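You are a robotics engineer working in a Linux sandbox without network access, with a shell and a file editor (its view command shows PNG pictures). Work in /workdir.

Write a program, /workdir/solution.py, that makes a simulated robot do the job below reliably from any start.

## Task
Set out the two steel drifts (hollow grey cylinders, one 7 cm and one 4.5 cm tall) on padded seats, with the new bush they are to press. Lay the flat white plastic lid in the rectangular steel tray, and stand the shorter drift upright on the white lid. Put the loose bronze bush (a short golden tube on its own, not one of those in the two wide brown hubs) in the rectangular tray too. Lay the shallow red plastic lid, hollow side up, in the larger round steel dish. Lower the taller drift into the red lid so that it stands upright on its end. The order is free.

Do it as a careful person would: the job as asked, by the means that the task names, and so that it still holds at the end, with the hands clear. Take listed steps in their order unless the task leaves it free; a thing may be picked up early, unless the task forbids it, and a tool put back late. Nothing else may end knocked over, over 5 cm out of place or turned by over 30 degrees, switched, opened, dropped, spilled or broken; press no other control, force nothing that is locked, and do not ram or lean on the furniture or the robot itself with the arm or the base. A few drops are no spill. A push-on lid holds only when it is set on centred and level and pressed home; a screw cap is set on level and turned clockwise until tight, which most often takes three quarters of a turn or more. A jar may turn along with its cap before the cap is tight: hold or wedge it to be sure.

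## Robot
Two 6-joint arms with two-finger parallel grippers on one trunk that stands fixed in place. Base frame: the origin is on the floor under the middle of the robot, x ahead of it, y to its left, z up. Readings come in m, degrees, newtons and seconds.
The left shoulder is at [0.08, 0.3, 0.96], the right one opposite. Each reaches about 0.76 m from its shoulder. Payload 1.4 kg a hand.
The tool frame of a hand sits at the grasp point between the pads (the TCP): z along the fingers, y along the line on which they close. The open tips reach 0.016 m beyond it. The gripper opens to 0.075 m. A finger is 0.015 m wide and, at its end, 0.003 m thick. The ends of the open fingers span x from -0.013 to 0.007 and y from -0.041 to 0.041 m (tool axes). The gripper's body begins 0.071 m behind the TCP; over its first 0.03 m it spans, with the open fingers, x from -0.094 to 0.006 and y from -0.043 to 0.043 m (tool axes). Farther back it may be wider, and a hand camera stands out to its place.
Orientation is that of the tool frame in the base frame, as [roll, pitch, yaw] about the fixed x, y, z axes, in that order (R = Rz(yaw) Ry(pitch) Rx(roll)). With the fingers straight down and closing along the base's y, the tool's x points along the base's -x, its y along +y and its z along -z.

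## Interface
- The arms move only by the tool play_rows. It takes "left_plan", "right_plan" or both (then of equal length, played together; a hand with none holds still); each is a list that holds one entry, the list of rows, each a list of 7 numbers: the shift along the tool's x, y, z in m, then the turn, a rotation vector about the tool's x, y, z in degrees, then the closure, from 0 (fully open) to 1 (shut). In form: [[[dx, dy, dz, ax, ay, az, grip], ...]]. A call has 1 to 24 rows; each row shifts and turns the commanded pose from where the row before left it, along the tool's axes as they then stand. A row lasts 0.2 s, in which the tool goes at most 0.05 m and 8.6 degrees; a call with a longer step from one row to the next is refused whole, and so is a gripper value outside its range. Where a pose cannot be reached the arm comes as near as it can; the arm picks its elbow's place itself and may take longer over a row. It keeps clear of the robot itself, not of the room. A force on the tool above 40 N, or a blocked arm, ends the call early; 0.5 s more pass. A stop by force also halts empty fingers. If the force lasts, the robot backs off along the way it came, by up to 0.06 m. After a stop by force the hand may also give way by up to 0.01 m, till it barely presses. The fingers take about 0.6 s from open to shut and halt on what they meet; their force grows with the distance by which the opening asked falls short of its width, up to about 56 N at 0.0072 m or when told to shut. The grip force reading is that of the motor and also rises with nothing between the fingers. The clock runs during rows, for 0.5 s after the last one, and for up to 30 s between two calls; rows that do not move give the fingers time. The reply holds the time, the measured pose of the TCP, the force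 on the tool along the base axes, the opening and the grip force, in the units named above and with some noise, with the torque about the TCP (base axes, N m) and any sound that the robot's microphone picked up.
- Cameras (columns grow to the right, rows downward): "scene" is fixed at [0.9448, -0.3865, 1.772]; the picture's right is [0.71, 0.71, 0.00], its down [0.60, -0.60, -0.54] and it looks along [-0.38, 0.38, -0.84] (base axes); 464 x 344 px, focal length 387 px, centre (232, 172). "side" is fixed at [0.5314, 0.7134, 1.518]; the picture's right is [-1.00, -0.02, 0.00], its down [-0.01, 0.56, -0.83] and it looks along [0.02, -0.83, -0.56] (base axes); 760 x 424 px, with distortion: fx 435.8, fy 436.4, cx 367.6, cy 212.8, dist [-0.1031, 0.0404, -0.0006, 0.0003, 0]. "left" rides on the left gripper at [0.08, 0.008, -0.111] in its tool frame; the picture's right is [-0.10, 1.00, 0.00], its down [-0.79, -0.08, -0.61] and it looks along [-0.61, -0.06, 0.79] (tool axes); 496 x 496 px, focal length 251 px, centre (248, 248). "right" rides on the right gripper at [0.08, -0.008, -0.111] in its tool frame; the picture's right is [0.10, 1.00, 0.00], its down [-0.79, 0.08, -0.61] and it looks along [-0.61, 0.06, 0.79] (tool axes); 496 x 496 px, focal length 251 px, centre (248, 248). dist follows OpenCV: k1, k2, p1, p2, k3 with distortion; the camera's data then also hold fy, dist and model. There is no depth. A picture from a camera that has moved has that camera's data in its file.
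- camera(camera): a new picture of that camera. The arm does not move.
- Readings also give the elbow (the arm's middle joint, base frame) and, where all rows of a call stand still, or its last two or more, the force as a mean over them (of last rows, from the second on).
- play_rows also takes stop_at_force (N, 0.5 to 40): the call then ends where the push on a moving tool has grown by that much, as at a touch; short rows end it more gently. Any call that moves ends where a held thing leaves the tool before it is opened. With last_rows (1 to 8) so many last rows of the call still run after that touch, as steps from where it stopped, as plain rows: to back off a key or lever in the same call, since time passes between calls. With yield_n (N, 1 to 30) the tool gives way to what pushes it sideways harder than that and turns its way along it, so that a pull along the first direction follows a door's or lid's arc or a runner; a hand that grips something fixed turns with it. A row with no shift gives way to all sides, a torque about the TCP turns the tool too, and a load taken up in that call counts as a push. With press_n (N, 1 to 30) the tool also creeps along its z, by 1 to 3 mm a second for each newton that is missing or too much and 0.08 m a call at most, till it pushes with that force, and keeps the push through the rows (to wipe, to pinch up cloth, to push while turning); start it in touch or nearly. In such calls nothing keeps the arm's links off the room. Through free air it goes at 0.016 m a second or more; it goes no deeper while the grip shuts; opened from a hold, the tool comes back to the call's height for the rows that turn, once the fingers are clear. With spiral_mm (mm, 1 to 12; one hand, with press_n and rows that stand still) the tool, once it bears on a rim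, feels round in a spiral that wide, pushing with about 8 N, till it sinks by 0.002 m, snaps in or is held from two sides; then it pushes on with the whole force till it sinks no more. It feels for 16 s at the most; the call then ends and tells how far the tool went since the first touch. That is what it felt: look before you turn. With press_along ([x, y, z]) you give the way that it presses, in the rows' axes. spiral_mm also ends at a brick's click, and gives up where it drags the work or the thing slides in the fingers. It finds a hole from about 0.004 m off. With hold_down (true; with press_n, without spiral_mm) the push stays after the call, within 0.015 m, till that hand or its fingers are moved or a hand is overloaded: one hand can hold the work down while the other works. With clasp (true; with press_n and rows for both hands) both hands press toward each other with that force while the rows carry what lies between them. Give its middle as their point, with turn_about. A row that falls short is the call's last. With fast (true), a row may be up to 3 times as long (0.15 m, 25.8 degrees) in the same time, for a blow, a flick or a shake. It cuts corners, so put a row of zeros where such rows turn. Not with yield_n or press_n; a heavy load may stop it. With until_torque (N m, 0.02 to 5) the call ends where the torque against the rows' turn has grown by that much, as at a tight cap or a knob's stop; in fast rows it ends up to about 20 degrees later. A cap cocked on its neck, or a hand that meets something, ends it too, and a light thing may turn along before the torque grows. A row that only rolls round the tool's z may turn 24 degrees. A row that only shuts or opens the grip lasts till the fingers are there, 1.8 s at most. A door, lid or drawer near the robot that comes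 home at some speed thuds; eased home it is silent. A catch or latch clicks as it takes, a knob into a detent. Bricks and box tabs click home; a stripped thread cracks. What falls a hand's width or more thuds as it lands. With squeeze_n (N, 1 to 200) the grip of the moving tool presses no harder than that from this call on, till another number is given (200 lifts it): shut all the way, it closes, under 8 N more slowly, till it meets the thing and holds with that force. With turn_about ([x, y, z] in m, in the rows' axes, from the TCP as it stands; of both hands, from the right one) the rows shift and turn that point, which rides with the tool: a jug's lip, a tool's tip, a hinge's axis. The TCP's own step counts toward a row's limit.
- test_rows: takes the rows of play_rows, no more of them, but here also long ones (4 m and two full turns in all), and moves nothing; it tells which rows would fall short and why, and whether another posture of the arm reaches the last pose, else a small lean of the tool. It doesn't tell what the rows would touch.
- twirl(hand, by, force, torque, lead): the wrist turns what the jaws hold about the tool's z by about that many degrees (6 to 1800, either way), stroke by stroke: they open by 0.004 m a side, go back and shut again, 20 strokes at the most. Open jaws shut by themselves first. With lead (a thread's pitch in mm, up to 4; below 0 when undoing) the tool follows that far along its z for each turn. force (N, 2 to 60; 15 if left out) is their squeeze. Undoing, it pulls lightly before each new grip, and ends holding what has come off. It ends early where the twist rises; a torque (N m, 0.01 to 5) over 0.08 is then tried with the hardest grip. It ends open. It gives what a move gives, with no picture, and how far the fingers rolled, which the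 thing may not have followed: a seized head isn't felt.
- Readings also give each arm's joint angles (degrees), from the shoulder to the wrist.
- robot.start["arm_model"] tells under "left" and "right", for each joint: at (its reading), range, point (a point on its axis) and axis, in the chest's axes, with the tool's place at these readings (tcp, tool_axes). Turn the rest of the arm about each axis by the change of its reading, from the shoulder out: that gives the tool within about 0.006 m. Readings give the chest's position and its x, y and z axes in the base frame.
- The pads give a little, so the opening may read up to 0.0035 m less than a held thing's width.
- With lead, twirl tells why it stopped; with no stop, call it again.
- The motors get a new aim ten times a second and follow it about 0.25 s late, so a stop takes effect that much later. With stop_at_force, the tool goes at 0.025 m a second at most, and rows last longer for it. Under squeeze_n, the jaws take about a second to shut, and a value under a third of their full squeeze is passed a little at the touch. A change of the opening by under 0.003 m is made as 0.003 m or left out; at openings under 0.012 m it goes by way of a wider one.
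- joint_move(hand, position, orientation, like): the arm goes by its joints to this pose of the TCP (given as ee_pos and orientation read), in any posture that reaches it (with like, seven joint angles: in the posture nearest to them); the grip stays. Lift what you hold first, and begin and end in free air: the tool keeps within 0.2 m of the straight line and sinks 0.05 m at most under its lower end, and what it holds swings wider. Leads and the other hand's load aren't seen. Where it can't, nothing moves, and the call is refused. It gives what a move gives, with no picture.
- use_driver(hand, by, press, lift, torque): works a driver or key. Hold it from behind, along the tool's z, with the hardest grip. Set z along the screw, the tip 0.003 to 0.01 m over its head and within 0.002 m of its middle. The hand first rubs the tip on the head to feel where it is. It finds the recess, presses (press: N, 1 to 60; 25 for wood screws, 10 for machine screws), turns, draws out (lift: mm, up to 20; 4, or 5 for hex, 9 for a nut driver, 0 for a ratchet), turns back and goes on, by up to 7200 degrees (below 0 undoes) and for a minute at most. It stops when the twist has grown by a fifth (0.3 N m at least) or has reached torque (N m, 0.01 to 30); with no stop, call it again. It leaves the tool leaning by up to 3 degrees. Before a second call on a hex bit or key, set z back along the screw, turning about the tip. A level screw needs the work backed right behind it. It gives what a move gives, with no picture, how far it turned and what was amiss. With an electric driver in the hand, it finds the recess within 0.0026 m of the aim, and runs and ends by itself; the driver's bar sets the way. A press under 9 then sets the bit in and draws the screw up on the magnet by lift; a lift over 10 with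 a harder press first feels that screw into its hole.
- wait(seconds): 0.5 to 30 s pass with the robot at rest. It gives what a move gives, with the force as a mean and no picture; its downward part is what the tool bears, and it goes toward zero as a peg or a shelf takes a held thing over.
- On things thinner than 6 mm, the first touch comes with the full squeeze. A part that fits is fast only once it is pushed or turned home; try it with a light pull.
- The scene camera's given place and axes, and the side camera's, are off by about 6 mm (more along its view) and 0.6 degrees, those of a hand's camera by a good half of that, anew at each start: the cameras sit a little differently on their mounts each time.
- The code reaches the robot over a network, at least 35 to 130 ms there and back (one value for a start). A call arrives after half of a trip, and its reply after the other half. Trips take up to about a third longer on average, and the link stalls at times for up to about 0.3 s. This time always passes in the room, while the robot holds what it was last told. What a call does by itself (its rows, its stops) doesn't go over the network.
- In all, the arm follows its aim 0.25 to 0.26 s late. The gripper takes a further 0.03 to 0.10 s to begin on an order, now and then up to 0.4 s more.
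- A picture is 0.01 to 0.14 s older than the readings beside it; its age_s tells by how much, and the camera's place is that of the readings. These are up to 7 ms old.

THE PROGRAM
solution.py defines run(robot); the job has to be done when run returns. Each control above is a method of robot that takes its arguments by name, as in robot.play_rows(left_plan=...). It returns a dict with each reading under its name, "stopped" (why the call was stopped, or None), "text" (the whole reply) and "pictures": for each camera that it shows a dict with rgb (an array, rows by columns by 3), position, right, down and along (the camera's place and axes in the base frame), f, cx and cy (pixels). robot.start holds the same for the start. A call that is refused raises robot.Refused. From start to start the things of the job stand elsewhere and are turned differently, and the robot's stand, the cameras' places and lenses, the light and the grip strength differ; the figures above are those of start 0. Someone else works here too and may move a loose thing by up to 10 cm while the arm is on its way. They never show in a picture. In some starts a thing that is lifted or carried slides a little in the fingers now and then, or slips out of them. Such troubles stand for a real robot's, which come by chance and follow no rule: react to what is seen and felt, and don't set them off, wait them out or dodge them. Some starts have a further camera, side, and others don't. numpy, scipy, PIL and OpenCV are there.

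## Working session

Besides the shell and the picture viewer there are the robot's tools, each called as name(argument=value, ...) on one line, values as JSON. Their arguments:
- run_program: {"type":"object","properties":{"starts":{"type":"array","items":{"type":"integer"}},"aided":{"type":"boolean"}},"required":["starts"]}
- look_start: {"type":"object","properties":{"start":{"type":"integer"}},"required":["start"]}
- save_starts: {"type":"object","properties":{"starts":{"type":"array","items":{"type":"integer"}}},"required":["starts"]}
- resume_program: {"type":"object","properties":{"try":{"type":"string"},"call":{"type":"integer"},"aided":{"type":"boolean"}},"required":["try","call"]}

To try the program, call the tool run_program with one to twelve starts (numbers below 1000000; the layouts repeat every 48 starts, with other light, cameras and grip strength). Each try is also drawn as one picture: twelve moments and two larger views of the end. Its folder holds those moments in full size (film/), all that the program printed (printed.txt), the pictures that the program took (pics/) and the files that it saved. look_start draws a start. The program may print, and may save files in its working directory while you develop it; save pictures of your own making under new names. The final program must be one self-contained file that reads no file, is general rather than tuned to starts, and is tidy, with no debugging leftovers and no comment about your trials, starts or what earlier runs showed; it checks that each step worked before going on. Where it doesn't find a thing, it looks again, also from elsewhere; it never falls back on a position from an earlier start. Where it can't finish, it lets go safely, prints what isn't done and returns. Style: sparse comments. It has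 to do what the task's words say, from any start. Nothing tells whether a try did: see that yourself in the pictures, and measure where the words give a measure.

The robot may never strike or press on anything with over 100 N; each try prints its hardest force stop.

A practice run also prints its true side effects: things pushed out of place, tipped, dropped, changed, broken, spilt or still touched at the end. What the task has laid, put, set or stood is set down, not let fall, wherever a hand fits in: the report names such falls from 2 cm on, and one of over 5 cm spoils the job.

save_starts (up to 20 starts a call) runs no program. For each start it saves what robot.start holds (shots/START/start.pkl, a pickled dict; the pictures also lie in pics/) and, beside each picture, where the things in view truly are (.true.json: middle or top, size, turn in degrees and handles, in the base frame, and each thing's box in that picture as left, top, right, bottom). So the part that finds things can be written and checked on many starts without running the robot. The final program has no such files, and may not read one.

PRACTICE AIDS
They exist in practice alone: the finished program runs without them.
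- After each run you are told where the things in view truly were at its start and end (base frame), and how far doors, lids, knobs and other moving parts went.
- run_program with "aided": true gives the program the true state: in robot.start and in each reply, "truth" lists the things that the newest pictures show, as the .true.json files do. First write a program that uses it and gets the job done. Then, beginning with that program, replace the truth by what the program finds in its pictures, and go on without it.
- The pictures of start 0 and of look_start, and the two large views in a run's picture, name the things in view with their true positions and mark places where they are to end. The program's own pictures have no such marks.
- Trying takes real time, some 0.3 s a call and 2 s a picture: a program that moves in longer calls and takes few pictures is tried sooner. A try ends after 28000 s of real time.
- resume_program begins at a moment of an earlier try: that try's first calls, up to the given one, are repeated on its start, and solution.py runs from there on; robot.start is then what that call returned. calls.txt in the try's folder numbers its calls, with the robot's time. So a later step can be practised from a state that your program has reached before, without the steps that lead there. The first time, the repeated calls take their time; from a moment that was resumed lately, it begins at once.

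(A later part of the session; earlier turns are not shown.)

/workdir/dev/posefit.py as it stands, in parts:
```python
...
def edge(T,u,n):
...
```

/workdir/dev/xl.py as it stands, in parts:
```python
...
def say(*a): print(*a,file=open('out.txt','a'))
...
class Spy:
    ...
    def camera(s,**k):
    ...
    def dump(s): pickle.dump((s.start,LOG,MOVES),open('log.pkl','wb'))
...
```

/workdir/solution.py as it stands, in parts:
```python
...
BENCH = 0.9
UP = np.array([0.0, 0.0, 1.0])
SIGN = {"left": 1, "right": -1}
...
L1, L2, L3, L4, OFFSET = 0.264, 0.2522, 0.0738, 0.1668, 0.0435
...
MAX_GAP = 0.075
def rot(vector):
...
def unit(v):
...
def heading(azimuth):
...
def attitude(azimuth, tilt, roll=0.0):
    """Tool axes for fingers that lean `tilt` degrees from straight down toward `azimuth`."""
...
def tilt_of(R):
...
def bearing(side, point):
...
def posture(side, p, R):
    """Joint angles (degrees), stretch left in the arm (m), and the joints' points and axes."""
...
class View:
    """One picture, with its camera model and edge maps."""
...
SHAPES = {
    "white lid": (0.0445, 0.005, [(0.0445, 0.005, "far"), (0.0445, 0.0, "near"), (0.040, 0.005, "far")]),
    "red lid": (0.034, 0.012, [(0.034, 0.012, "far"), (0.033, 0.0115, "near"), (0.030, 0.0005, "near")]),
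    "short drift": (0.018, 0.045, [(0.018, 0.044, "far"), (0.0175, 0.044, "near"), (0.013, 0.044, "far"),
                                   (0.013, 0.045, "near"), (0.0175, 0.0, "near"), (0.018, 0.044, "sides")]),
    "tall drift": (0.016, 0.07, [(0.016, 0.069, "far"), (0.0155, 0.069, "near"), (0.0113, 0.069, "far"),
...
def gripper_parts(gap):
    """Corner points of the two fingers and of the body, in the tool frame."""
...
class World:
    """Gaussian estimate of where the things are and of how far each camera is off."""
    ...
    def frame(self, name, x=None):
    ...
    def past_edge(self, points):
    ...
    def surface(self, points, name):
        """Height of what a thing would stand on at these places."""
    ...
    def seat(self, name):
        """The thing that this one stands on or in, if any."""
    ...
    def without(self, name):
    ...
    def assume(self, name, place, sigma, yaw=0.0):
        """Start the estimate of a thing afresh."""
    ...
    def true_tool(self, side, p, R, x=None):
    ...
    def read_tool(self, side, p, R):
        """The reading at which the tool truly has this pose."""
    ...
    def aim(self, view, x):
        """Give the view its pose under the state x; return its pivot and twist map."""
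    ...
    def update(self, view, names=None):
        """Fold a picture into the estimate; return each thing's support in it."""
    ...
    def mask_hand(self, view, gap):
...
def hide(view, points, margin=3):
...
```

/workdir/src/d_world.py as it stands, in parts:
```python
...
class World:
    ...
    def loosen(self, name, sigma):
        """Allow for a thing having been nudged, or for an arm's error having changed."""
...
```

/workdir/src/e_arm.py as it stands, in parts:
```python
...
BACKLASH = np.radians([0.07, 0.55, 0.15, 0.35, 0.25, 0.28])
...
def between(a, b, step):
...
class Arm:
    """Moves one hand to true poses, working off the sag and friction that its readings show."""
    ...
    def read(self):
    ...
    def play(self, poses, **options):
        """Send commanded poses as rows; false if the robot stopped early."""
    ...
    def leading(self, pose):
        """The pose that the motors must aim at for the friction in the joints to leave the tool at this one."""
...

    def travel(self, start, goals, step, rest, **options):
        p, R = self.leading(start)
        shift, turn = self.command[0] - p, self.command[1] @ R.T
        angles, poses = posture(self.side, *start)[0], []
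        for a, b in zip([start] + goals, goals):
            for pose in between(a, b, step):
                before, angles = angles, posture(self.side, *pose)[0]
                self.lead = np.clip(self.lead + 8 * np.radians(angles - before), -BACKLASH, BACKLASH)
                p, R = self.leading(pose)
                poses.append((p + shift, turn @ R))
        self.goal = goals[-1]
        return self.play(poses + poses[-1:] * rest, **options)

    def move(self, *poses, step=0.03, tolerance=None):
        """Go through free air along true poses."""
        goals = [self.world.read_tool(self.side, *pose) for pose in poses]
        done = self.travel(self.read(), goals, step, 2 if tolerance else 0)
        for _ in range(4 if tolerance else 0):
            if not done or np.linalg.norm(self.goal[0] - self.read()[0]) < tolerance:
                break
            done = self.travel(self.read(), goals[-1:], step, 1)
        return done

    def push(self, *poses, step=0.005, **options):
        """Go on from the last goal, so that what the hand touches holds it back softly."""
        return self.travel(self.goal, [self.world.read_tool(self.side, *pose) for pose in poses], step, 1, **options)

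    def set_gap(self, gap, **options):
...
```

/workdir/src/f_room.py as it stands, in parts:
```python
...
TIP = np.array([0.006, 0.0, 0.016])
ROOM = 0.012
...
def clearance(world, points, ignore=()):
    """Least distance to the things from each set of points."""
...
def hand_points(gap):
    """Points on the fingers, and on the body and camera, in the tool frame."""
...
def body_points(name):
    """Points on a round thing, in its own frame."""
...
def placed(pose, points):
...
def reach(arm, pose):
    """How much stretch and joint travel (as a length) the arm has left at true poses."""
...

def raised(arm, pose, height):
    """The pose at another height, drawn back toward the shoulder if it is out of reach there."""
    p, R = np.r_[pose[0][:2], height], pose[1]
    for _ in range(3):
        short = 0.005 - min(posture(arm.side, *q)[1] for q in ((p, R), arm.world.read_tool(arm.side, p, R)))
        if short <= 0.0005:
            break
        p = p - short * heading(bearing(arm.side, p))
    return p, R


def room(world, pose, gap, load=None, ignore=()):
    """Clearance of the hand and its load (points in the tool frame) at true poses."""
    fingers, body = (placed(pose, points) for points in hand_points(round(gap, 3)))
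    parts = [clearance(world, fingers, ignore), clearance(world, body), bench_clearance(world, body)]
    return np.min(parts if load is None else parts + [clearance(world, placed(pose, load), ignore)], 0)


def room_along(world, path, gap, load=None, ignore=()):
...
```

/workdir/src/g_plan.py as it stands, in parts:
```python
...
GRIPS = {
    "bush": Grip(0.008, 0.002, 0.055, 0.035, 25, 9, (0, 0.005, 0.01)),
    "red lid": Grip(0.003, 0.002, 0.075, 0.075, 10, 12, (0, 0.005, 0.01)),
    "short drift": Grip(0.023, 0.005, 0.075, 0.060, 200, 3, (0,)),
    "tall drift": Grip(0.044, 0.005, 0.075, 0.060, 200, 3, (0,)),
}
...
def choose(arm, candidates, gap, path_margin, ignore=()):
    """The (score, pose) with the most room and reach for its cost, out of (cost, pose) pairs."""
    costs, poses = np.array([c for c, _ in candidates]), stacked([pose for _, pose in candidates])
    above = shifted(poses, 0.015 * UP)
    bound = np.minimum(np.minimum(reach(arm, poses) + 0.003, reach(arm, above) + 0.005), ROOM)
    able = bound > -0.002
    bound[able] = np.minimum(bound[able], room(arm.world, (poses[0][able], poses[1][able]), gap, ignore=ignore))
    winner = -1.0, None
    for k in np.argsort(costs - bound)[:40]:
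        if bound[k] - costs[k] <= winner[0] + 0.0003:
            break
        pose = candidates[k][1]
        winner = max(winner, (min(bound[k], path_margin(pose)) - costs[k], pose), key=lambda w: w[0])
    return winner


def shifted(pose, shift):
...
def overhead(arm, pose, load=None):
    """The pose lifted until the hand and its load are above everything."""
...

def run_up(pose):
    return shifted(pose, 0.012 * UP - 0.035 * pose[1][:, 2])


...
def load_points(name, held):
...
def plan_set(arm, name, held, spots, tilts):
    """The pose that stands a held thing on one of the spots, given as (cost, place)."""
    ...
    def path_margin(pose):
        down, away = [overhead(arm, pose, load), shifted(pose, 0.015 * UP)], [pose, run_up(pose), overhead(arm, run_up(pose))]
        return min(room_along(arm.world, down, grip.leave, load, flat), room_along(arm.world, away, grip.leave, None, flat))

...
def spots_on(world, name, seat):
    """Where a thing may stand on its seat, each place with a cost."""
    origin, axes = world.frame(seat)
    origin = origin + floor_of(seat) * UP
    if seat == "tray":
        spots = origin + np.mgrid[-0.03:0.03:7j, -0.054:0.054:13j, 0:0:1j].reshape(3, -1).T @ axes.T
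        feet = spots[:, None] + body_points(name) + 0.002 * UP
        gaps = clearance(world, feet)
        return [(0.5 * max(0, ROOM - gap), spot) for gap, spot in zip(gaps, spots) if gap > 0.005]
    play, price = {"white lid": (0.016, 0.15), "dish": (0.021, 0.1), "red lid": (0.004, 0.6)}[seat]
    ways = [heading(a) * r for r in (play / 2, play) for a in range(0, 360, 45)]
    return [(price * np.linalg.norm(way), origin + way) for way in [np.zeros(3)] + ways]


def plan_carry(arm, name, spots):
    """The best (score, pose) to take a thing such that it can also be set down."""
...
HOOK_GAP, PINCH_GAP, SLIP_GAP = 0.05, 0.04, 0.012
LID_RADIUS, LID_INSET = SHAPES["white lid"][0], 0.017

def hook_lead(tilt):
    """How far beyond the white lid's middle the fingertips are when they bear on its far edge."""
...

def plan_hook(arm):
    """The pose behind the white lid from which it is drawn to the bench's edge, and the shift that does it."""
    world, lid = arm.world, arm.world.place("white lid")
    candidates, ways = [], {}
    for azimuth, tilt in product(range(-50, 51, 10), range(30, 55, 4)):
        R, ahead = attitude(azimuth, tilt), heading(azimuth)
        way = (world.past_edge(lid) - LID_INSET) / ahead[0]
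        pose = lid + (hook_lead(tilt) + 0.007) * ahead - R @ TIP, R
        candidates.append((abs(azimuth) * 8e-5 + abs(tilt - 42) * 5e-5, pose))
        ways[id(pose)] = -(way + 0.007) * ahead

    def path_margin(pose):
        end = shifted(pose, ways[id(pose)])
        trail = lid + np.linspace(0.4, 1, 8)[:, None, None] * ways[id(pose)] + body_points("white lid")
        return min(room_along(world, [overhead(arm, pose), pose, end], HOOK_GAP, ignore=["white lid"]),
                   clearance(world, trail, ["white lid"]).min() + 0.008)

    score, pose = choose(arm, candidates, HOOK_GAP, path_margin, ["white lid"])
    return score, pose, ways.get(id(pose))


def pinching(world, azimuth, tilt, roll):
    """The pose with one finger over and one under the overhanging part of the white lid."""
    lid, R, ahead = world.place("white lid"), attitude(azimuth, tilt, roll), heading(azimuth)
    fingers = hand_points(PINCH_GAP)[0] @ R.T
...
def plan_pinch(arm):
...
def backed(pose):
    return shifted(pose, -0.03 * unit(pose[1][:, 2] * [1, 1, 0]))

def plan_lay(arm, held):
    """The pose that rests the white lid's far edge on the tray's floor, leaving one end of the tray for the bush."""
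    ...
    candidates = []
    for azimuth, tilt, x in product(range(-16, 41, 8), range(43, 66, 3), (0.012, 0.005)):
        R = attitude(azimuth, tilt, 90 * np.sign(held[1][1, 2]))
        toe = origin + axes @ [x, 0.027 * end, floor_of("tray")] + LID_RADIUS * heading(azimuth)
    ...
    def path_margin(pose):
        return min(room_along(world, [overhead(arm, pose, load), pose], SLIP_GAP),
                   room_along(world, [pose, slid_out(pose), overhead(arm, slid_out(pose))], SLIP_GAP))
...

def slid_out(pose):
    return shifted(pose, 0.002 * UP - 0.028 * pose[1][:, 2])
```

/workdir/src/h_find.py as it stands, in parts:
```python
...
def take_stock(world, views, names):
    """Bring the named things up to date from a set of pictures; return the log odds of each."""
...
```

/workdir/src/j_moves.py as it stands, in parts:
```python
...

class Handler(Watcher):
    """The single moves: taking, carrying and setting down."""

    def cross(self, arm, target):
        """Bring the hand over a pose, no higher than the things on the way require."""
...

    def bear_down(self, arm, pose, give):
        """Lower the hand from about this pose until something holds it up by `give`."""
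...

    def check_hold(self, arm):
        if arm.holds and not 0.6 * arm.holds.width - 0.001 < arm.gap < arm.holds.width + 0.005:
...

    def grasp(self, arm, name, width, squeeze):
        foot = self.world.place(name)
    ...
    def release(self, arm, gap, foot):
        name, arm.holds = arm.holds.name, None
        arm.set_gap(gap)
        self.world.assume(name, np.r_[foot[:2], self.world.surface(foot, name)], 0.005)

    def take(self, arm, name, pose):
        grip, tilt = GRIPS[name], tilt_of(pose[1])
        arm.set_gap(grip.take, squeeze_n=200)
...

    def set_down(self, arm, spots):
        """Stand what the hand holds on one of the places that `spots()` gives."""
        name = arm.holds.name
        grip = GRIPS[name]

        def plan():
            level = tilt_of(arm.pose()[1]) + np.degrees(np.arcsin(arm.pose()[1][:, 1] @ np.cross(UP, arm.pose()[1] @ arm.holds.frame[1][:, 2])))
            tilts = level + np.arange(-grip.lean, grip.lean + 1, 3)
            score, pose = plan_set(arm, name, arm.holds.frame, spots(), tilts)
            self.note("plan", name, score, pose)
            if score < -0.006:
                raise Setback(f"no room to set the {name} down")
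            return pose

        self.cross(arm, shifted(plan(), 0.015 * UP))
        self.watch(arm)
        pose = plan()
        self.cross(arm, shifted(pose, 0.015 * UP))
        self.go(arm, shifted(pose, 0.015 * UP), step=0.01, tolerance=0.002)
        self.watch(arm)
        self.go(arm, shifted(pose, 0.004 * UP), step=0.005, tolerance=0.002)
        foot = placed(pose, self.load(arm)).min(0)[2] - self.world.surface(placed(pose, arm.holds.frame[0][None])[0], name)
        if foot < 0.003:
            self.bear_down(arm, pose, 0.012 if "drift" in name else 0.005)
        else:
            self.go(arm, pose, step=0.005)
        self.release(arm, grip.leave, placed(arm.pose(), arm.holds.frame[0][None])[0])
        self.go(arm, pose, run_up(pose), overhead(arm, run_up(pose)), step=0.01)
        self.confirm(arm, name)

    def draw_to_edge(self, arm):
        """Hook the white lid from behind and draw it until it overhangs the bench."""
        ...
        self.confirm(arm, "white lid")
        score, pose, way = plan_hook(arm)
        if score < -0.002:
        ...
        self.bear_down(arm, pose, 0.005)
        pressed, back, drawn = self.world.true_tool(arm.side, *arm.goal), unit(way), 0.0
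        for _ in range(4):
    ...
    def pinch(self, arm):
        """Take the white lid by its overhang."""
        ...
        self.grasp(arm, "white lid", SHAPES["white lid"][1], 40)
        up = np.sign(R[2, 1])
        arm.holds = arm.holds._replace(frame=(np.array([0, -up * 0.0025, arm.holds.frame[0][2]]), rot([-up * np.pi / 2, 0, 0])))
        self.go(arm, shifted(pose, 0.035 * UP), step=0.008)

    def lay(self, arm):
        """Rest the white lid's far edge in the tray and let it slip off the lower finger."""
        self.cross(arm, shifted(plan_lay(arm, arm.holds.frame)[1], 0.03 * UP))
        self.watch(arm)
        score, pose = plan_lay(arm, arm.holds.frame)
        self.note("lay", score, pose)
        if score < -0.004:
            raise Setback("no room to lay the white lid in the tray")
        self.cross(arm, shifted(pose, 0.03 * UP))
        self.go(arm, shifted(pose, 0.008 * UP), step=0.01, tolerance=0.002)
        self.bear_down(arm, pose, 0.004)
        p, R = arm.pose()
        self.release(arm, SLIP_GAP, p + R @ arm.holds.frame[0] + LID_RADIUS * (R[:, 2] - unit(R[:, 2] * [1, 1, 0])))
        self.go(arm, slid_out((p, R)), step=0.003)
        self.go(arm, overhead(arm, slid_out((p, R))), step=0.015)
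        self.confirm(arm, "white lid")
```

```bash
cd /workdir && python3 - <<'E'
p='src/e_arm.py'; s=open(p).read()
a=s.index('    def travel(self'); b=s.index('    def move(self')
s=s[:a]+'''    def stride(self, pose):
        """Near full stretch the elbow must swing fast, so the tool goes slowly."""
        slack = min(posture(self.side, *q)[1] for q in (pose, self.world.true_tool(self.side, *pose)))
        return 0.003 + 0.3 * max(0, slack)

    def travel(self, start, goals, step, rest):
        p, R = self.leading(start)
        shift, turn = self.command[0] - p, self.command[1] @ R.T
        path, angles, poses = [start], posture(self.side, *start)[0], []
        for a, b in zip([start] + goals, goals):
            for pose in between(a, b, step):
                path += between(path[-1], pose, min(self.stride(path[-1]), self.stride(pose)))
        for pose in path[1:]:
            before, angles = angles, posture(self.side, *pose)[0]
            self.lead = np.clip(self.lead + 8 * np.radians(angles - before), -BACKLASH, BACKLASH)
            p, R = self.leading(pose)
            poses.append((p + shift, turn @ R))
        self.goal = goals[-1]
        return self.play(poses + poses[-1:] * rest)

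'''+s[b:]
s=s.replace("def push(self, *poses, step=0.005, **options):","def push(self, *poses, step=0.005):").replace("for pose in poses], step, 1, **options)","for pose in poses], step, 1)")
open(p,'w').write(s)

p='src/f_room.py'; s=open(p).read()
a=s.index('def raised(arm'); b=s.index('def room(world')
s=s[:a]+'''def raised(arm, pose, height):
    """The pose at another height, drawn back toward the shoulder if the arm would be too stretched there."""
    def slack(p):
        return min(posture(arm.side, *q)[1] for q in ((p, pose[1]), arm.world.read_tool(arm.side, p, pose[1])))

    p, wanted = np.r_[pose[0][:2], height], np.clip(slack(pose[0]), 0.003, 0.015)
    for _ in range(3):
        p = p - max(0, wanted - slack(p)) * heading(bearing(arm.side, p))
    return p, pose[1]


'''+s[b:]
open(p,'w').write(s)

p='src/g_plan.py'; s=open(p).read()
s=s.replace('''    above = shifted(poses, 0.015 * UP)
    bound = np.minimum(np.minimum(reach(arm, poses) + 0.003, reach(arm, above) + 0.005), ROOM)
''','''    bound = np.minimum(reach(arm, poses) + 0.001, ROOM)
''').replace("able = bound > -0.002","able = bound > -0.003")
s=s.replace('''def run_up(pose):''','''def above(arm, pose, height):
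    """On the slant along which the shoulder alone lowers the hand to the pose."""
    return shifted(pose, height * (UP - 0.4 * heading(bearing(arm.side, pose[0]))))


def run_up(pose):''')
s=s.replace('''        down, away = [overhead(arm, pose, load), shifted(pose, 0.015 * UP)], [pose, run_up(pose), overhead(arm, run_up(pose))]
''','''        down = [overhead(arm, above(arm, pose, 0.03), load), above(arm, pose, 0.03), above(arm, pose, 0.015)]
        away = [pose, run_up(pose), overhead(arm, run_up(pose))]
''')
s=s.replace('''        feet = spots[:, None] + body_points(name) + 0.002 * UP
        gaps = clearance(world, feet)
''','''        if world.seat("white lid") != "tray":
            spots = spots[(spots - origin) @ axes[:, 1] < -0.04]
        gaps = clearance(world, spots[:, None] + body_points(name) + 0.002 * UP)
''')
a=s.index('def plan_hook(arm)'); b=s.index('def pinching(world')
s=s[:a]+'''def plan_hook(arm):
    """The pose behind the white lid from which it is drawn to the bench's edge."""
    world, lid = arm.world, arm.world.place("white lid")
    candidates = []
    for azimuth, tilt in product(range(-50, 51, 10), range(30, 55, 4)):
        R = attitude(azimuth, tilt)
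        pose = lid + (hook_lead(tilt) + 0.007) * heading(azimuth) - R @ TIP, R
        candidates.append((abs(azimuth) * 8e-5 + abs(tilt - 42) * 5e-5, pose))

    def path_margin(pose):
        ahead = forward(pose)
        way = -((world.past_edge(lid) - LID_INSET) / ahead[0] + 0.007) * ahead
        trail = lid + np.linspace(0.4, 1, 8)[:, None, None] * way + body_points("white lid")
        return min(room_along(world, [overhead(arm, pose), pose, shifted(pose, way)], HOOK_GAP, ignore=["white lid"]),
                   clearance(world, trail, ["white lid"]).min() + 0.008)

    return choose(arm, candidates, HOOK_GAP, path_margin, ["white lid"])


def forward(pose):
    return unit(pose[1][:, 2] * [1, 1, 0])


'''+s[b:]
s=s.replace('LID_RADIUS, LID_INSET = SHAPES["white lid"][0], 0.017','LID_RADIUS, LID_INSET, LID_READY = SHAPES["white lid"][0], 0.015, 0.024')
s=s.replace("shifted(pose, -0.03 * unit(pose[1][:, 2] * [1, 1, 0]))","shifted(pose, -0.03 * forward(pose))")
s=s.replace('''    for azimuth, tilt, x in product(range(-16, 41, 8), range(43, 66, 3), (0.012, 0.005)):
''','''    for azimuth, tilt, x in product(bearing(arm.side, origin) + np.arange(-32, 25, 8), range(43, 66, 3), (0.012, 0.005)):
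''')
s=s.replace('''        return min(room_along(world, [overhead(arm, pose, load), pose], SLIP_GAP),''','''        return min(room_along(world, [overhead(arm, above(arm, pose, 0.03), load), above(arm, pose, 0.03), pose], SLIP_GAP),''')
s=s.replace('''def slid_out(pose):''','''def pinched(up, ahead=LID_RADIUS):
    """The white lid's frame in the tool frame when it is pinched."""
    return np.array([0, -up * 0.0025, ahead]), rot([-up * np.pi / 2, 0, 0])


def plan_white_lid(arm):
    """The worst score of the moves that the white lid still needs."""
    near = arm.world.past_edge(arm.world.place("white lid")) < LID_READY
    score, pose = plan_pinch(arm) if near else plan_hook(arm)
    if pose is None:
        return score
    with arm.world.without("white lid"):
        return min(score + 0.003 * near, plan_lay(arm, pinched(1))[0] + 0.002)


def slid_out(pose):''')
open(p,'w').write(s)

p='src/j_moves.py'; s=open(p).read()
s=s[s.index('class Handler'):]
a=s.index('    def cross(self'); b=s.index('    def bear_down(')
s=s[:a]+s[b:]
a=s.index('    def check_hold(self'); b=s.index('    def grasp(')
s=s[:a]+s[b:]
s=s.replace('''    def bear_down(self''','''    def descend(self, arm, pose, heights):
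        """Come down toward a pose in steps, each of which mends the error of the last."""
        for height in heights:
            if arm.pose()[0][2] - pose[0][2] > height:
                self.go(arm, above(arm, pose, height), step=0.006)

    def bear_down(self''')
s=s.replace('''        arm.set_gap(gap)
        self.world.assume(name, np.r_[foot[:2], self.world.surface(foot, name)], 0.005)
''','''        arm.set_gap(gap)
        self.world.assume(name, np.r_[foot[:2], self.world.surface(foot, name)], 0.005)
        if self.world.seat(name):
            self.world.loosen(self.world.seat(name), 0.003)
''')
a=s.index('    def set_down(self'); b=s.index('    def draw_to_edge(')
s=s[:a]+'''    def set_down(self, arm, spots):
        """Stand what the hand holds on one of the places that `spots()` gives."""
        name = arm.holds.name
        grip = GRIPS[name]

        def plan():
            upright = tilt_of(arm.holds.frame[1].T)
            score, pose = plan_set(arm, name, arm.holds.frame, spots(), upright + np.arange(-grip.lean, grip.lean + 1, 3))
            self.note("plan", name, score, pose)
            if score < -0.006:
                raise Setback(f"no room to set the {name} down")
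            return pose

        self.cross(arm, above(arm, plan(), 0.03))
        self.confirm(arm, *CONTAINERS)
        pose = plan()
        self.cross(arm, above(arm, pose, 0.03))
        self.descend(arm, pose, (0.03, 0.022))
        self.watch(arm)
        self.descend(arm, pose, (0.014, 0.008, 0.003))
        under = self.world.surface(placed(pose, arm.holds.frame[0][None])[0], name)
        if placed(pose, self.load(arm))[:, 2].min() - under < 0.003:
            self.bear_down(arm, pose, 0.012 if "drift" in name else 0.005)
        else:
            self.go(arm, pose, step=0.005)
        self.check_hold(arm)
        self.release(arm, grip.leave, placed(arm.pose(), arm.holds.frame[0][None])[0])
        self.go(arm, pose, run_up(pose), overhead(arm, run_up(pose)), step=0.01)
        self.watch(arm)

'''+s[b:]
s=s.replace("score, pose, way = plan_hook(arm)","score, pose = plan_hook(arm)").replace("unit(way), 0.0","-forward(pose), 0.0")
s=s.replace('''        up = np.sign(R[2, 1])
        arm.holds = arm.holds._replace(frame=(np.array([0, -up * 0.0025, arm.holds.frame[0][2]]), rot([-up * np.pi / 2, 0, 0])))
        self.go(arm, shifted(pose, 0.035 * UP), step=0.008)
''','''        arm.holds = arm.holds._replace(frame=pinched(np.sign(R[2, 1]), arm.holds.frame[0][2]))
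        self.go(arm, shifted(pose, 0.035 * UP), step=0.008)
''')
a=s.index('    def lay(self')
s=s[:a]+'''    def lay(self, arm):
        """Rest the white lid's far edge in the tray and let it slip off the lower finger."""
        def plan():
            score, pose = plan_lay(arm, arm.holds.frame)
            self.note("lay", score, pose)
            if score < -0.006:
                raise Setback("no room to lay the white lid in the tray")
            return pose

        self.cross(arm, above(arm, plan(), 0.03))
        self.confirm(arm, "tray")
        pose = plan()
        self.cross(arm, above(arm, pose, 0.03))
        self.descend(arm, pose, (0.03, 0.018, 0.008))
        self.bear_down(arm, pose, 0.004)
        self.check_hold(arm)
        p, R = arm.pose()
        self.release(arm, SLIP_GAP, p + R @ arm.holds.frame[0] + LID_RADIUS * (R[:, 2] - forward((p, R))))
        self.go(arm, slid_out((p, R)), step=0.003)
        self.go(arm, overhead(arm, slid_out((p, R))), step=0.015)
        self.watch(arm)


'''
open(p,'w').write(s)
E
cat > src/i_watch.py <<'E'
CONTAINERS = ("tray", "dish")

# Where a hand looks from: ahead of its start, out from the middle, and its azimuth inward.
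VANTAGES = [(0.08, 0.19, 8), (0.14, 0.12, 12), (0.04, 0.3, -4), (0.1, 0.06, 0)]


class Setback(Exception):
    """A step did not work; the things must be looked for again."""


class Watcher:
    """Moves the hands through free air and keeps the estimate of the world up to date."""

    def __init__(self, robot):
        self.robot, self.world = robot, World(robot.start)
        self.arms = {side: Arm(robot, self.world, side) for side in SIGN}
        self.home = {side: (arm.pose()[0] + [-0.03, 0, 0.18], attitude(0, 40)) for side, arm in self.arms.items()}
        self.doubts, self.odds = Counter(), Counter()

    def note(self, *a):
        pass

    def load(self, arm):
        return load_points(arm.holds.name, arm.holds.frame) if arm.holds else None

    def holding(self, arm):
        return arm.holds and 0.6 * arm.holds.width - 0.001 < arm.gap < arm.holds.width + 0.005

    def check_hold(self, arm):
        if arm.holds and not self.holding(arm):
            raise Setback(f"the {arm.holds.name} is not between the fingers")

    def go(self, arm, *poses, **options):
        if not arm.move(*poses, **options):
            raise Setback(f"the {arm.side} hand was stopped")
        self.check_hold(arm)

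    def cross(self, arm, target):
        """Bring the hand over a pose, no higher than the things on the way require."""
        start, load = arm.pose(), self.load(arm)
        points = np.vstack(hand_points(MAX_GAP) + (() if load is None else (load,)))
        line = [start] + between(start, target, 0.03)
        known = len(self.world.level) + sum(bool(a.holds) for a in self.arms.values()) == len(SHAPES)
        for level in BENCH + np.arange(0.02 if known else 0.08, 0.125, 0.01):
            path = [raised(arm, (p, R), max(p[2], level - (points @ R[2]).min())) for p, R in line]
            if room_along(self.world, path, arm.gap, load) > 0.015:
                break
        self.go(arm, *path, step=0.031)

    def picture(self, camera):
        """A new view, with the robot and what it holds masked out."""
        view = View(camera, self.robot.camera(camera=camera)["pictures"][camera])
        if camera in SIGN:
            arm = self.arms[camera]
            self.world.mask_hand(view, arm.gap)
            if arm.holds:
                hide(view, self.load(arm), 6)
            return view
        self.world.aim(view, self.world.x)
        ball = 0.04 * np.vstack([np.eye(3), -np.eye(3)])
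        for arm in self.arms.values():
            joints = posture(arm.side, *arm.pose())[2][:5]
            joints = np.vstack([joints, placed(arm.pose(), np.array([[-OFFSET, 0, -0.1]]))])
            for part in [np.vstack([a + ball, b + ball]) for a, b in zip(joints, joints[1:])]:
                hide(view, part)
            for part in gripper_parts(arm.gap):
                hide(view, placed(arm.pose(), part))
        return view

    def watch(self, arm):
        return self.world.update(self.picture(arm.side))

    def confirm(self, arm, *names):
        """Look again, and give up the step if one of these things has gone from its place."""
        for name in names:
            self.world.loosen(name, 0.002)
        odds = self.watch(arm)
        for name in names:
            if odds.get(name, 0) < DOUBT - max(0, self.doubts[name] - 1):
                self.doubts[name] += 1
                raise Setback(f"the {name} is not where it was")

    def rise(self):
        for side, arm in self.arms.items():
            self.go(arm, (self.home[side][0] - 0.09 * UP, attitude(0, 10)), self.home[side])

    def survey(self, vantage):
        """Look at the whole bench with every camera."""
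        ahead, out, inward = vantage
        views = []
        for side, arm in self.arms.items():
            place = np.array([self.home[side][0][0] + 0.03 + ahead, out * SIGN[side], BENCH + 0.17])
            self.cross(arm, (place, attitude(-inward * SIGN[side], 35)))
            views.append(self.picture(side))
            self.cross(arm, self.home[side])
            self.world.loosen(side, 0.004)
        views = [self.picture(camera) for camera in self.world.fixed] + views
        held = [arm.holds.name for arm in self.arms.values() if arm.holds]
        for name in self.world.level:
            self.world.loosen(name, 0.002)
        self.odds = take_stock(self.world, views, [name for name in SHAPES if name not in held])


E
cat > src/k_job.py <<'E'
SEATS = {"white lid": "tray", "bush": "tray", "short drift": "white lid", "red lid": "dish", "tall drift": "red lid"}
EASY = 0.003


class Job(Handler):
    """Picks the next move from what the cameras show, until everything is on its seat."""

    def pending(self):
        return [name for name in SEATS if not self.seated(name)]

    def seated(self, name):
        if name in CONTAINERS:
            return name in self.world.level
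        return self.world.seat(name) == SEATS[name] and self.seated(SEATS[name])

    def options(self):
        """Scored (score, arm, name, pose) for the things that can go to their seats now, in the preferred order."""
        world = self.world
        for name in self.pending():
            if name in world.level and self.seated(SEATS[name]):
                middle = (world.place(name) + world.place(SEATS[name])) / 2
                for arm in sorted(self.arms.values(), key=lambda a: -SIGN[a.side] * middle[1]):
                    if name == "white lid":
                        score, pose = plan_white_lid(arm), None
                    else:
                        score, pose = plan_carry(arm, name, spots_on(world, name, SEATS[name]))
                    yield score, arm, name, pose

    def best_option(self):
        best = -1.0, None, None, None
        for option in self.options():
            best = max(best, option, key=lambda o: o[0])
            if best[0] > EASY:
                break
        return best

    def deliver(self, arm):
        name = arm.holds.name
        if not self.seated(SEATS[name]):
            raise Setback(f"the {SEATS[name]} is not ready for the {name}")
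        if name == "white lid":
            self.lay(arm)
        else:
            self.set_down(arm, lambda: spots_on(self.world, name, SEATS[name]))

    def step(self):
        """Bring one thing nearer to its seat; false if there is no way to."""
        for arm in self.arms.values():
            if arm.holds:
                self.deliver(arm)
                return True
        score, arm, name, pose = self.best_option()
        self.note("OPTION", name, arm and arm.side, score, pose)
        if score < -0.004:
            return False
        if name != "white lid":
            self.take(arm, name, pose)
        else:
            if self.world.past_edge(self.world.place(name)) > LID_READY:
                self.draw_to_edge(arm)
            if self.world.past_edge(self.world.place(name)) > LID_READY:
                raise Setback("the white lid does not overhang enough")
            self.pinch(arm)
        self.deliver(arm)
        return True

    def recover(self):
        """Let go of what is not properly held and draw the hands away from the bench."""
        for arm in self.arms.values():
            if arm.holds and not self.holding(arm):
                arm.holds = None
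            if not arm.holds and arm.grip > 0.9:
                arm.set_gap(0.055, squeeze_n=200)
            pose = arm.pose()
            if pose[0][2] < BENCH + 0.1:
                clear = above(arm, pose, 0.03) if arm.holds else run_up(pose)
                arm.move(clear, overhead(arm, clear, self.load(arm)), step=0.01)

    def work(self):
        self.rise()
        looks = 0
        for _ in range(30):
            try:
                self.survey(VANTAGES[looks % len(VANTAGES)])
                if not self.pending():
                    return
                missing = len(self.world.level) + sum(bool(arm.holds) for arm in self.arms.values()) < len(SHAPES)
                if (missing and looks < len(VANTAGES) - 1) or not self.world.edge or not self.step():
                    looks += 1
                    if looks > len(VANTAGES):
                        return
                else:
                    looks = 0
            except Setback as setback:
                print(f"Looking again: {setback}.")
                self.note("SETBACK", setback)
                self.recover()


def run(robot):
    job = Job(robot)
    job.work()
    for name in job.pending():
        print(f"Not done: the {name} is not on its seat, the {SEATS[name]}.")
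E
cat > dev/mk.sh <<'E'
#!/bin/bash
cd /workdir
cat src/[a-k]_*.py dev/tr.py dev/xl.py $1 > solution.py
E
cat > dev/e10.py <<'E'
import builtins
def err(w,n):
    if n not in TRUTH or n not in w.level: return ''
    return '(%.0f,%.0f)'%tuple((w.place(n)-TRUTH[n][0])[:2]*1e3)
_watch=Watcher.watch
def watch(s,arm):
    o=_watch(s,arm); w=s.world; x=''
    if arm.holds and arm.holds.name in FRESH:
        n=arm.holds.name; p,R=arm.pose(); c=(TRUTH[n][3]-p)-R@(arm.holds.frame[0]+arm.holds.frame[1][:,2]*SHAPES[n][1]/2); x='held off %s tilt %s'%(np.round(c*1e3),TRUTH[n][2])
    say('   see',s.robot.n,' '.join('%s%.1f%s'%(k[:2],v,err(w,k)) for k,v in o.items()),'d',np.round((arm.pose()[0]-arm.read()[0])*1e3),x); return o
Watcher.watch=watch
_survey=Watcher.survey
def survey(s,v):
    _survey(s,v); w=s.world
    say('SURVEY',s.robot.n,' '.join('%s%.0f%s'%(k[:2],s.odds[k],err(w,k)) for k in w.level),'missing',[k for k in SHAPES if k not in w.level],'edge',[round(e[1],3) for e in w.edge.values()])
Watcher.survey=survey
def run(robot):
    r=Spy(robot); j=Job(r); J.append(j)
    try: j.work()
    finally: r.dump()
    print('pending',j.pending())
E
dev/mk.sh dev/e10.py; python3 -c "import solution"; cat /tmp/t2.py | head -30
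```

```text
exec(open('/workdir/dev/load.py').read())
st=start(0); w=World(st); A={s:Arm(Stub(st),w,s) for s in SIGN}
for s in eval(sys.argv[2]):
    T=true_things(s); w.level={}
    for n,t in T.items(): w.assume(n,t[0],.0005,t[1])
    w.edge=T['tray'][0][0]-.2; out=[]; t0=time.time()
    w.assume('white lid',T['tray'][0]+[.012,float(sys.argv[1]),.004],.0005)
    for n,seat,side in (('bush','tray','right'),('short drift','white lid','right'),('red lid','dish','left'),('tall drift','red lid','left')):
        arm=A[side]; sp=spots_on(w,n,seat); sc,pose=plan_carry(arm,n,sp)
        if pose is None: out.append(n+' NONE'); continue
        tilt=round(tilt_of(pose[1]))
        with w.without(n) as foot:
            held=in_tool(pose,foot); s2,p2=plan_set(arm,n,held,sp,[t for t in TILTS if abs(t-tilt)<=GRIPS[n].lean])
        f=p2[0]+p2[1]@held[0]; w.assume(n,f,.0005); e=(f-w.place(seat)-floor_of(seat)*UP)*1e3; w.level[n]=sp[0][1][2]
        out.append('%s %4.1f/%4.1f %d>%d [%.0f %.0f %.0f]'%(n[0],sc*1e3,s2*1e3,tilt,round(tilt_of(p2[1])),*e))
    print('%2d'%s,T['tray'][0][:2],'|'.join(out),'%.0fs'%(time.time()-t0),flush=True)
```

```bash
cd /workdir; ls; ls src dev; wc -l src/*.py
```

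```text
dev
pics
runs
shots
solution.py
src
start0
dev:
crop.py
dims.py
e1.py
e10.py
e2.py
e3.py
e4.py
e5.py
e6.py
e7.py
e8.py
e9.py
fing.py
fing2.py
fric.py
geo.py
kin.py
load.py
m.png
mk.sh
mont.py
pm.py
posefit.py
summ.py
t.py
tr.py
xl.py
xlib.py

src:
a_base.py
b_view.py
c_shapes.py
d_world.py
e_arm.py
f_room.py
g_plan.py
h_find.py
i_watch.py
j_moves.py
k_job.py
   85 src/a_base.py
   82 src/b_view.py
  158 src/c_shapes.py
  285 src/d_world.py
   94 src/e_arm.py
  107 src/f_room.py
  222 src/g_plan.py
   73 src/h_find.py
  103 src/i_watch.py
  150 src/j_moves.py
  104 src/k_job.py
 1463 total
```

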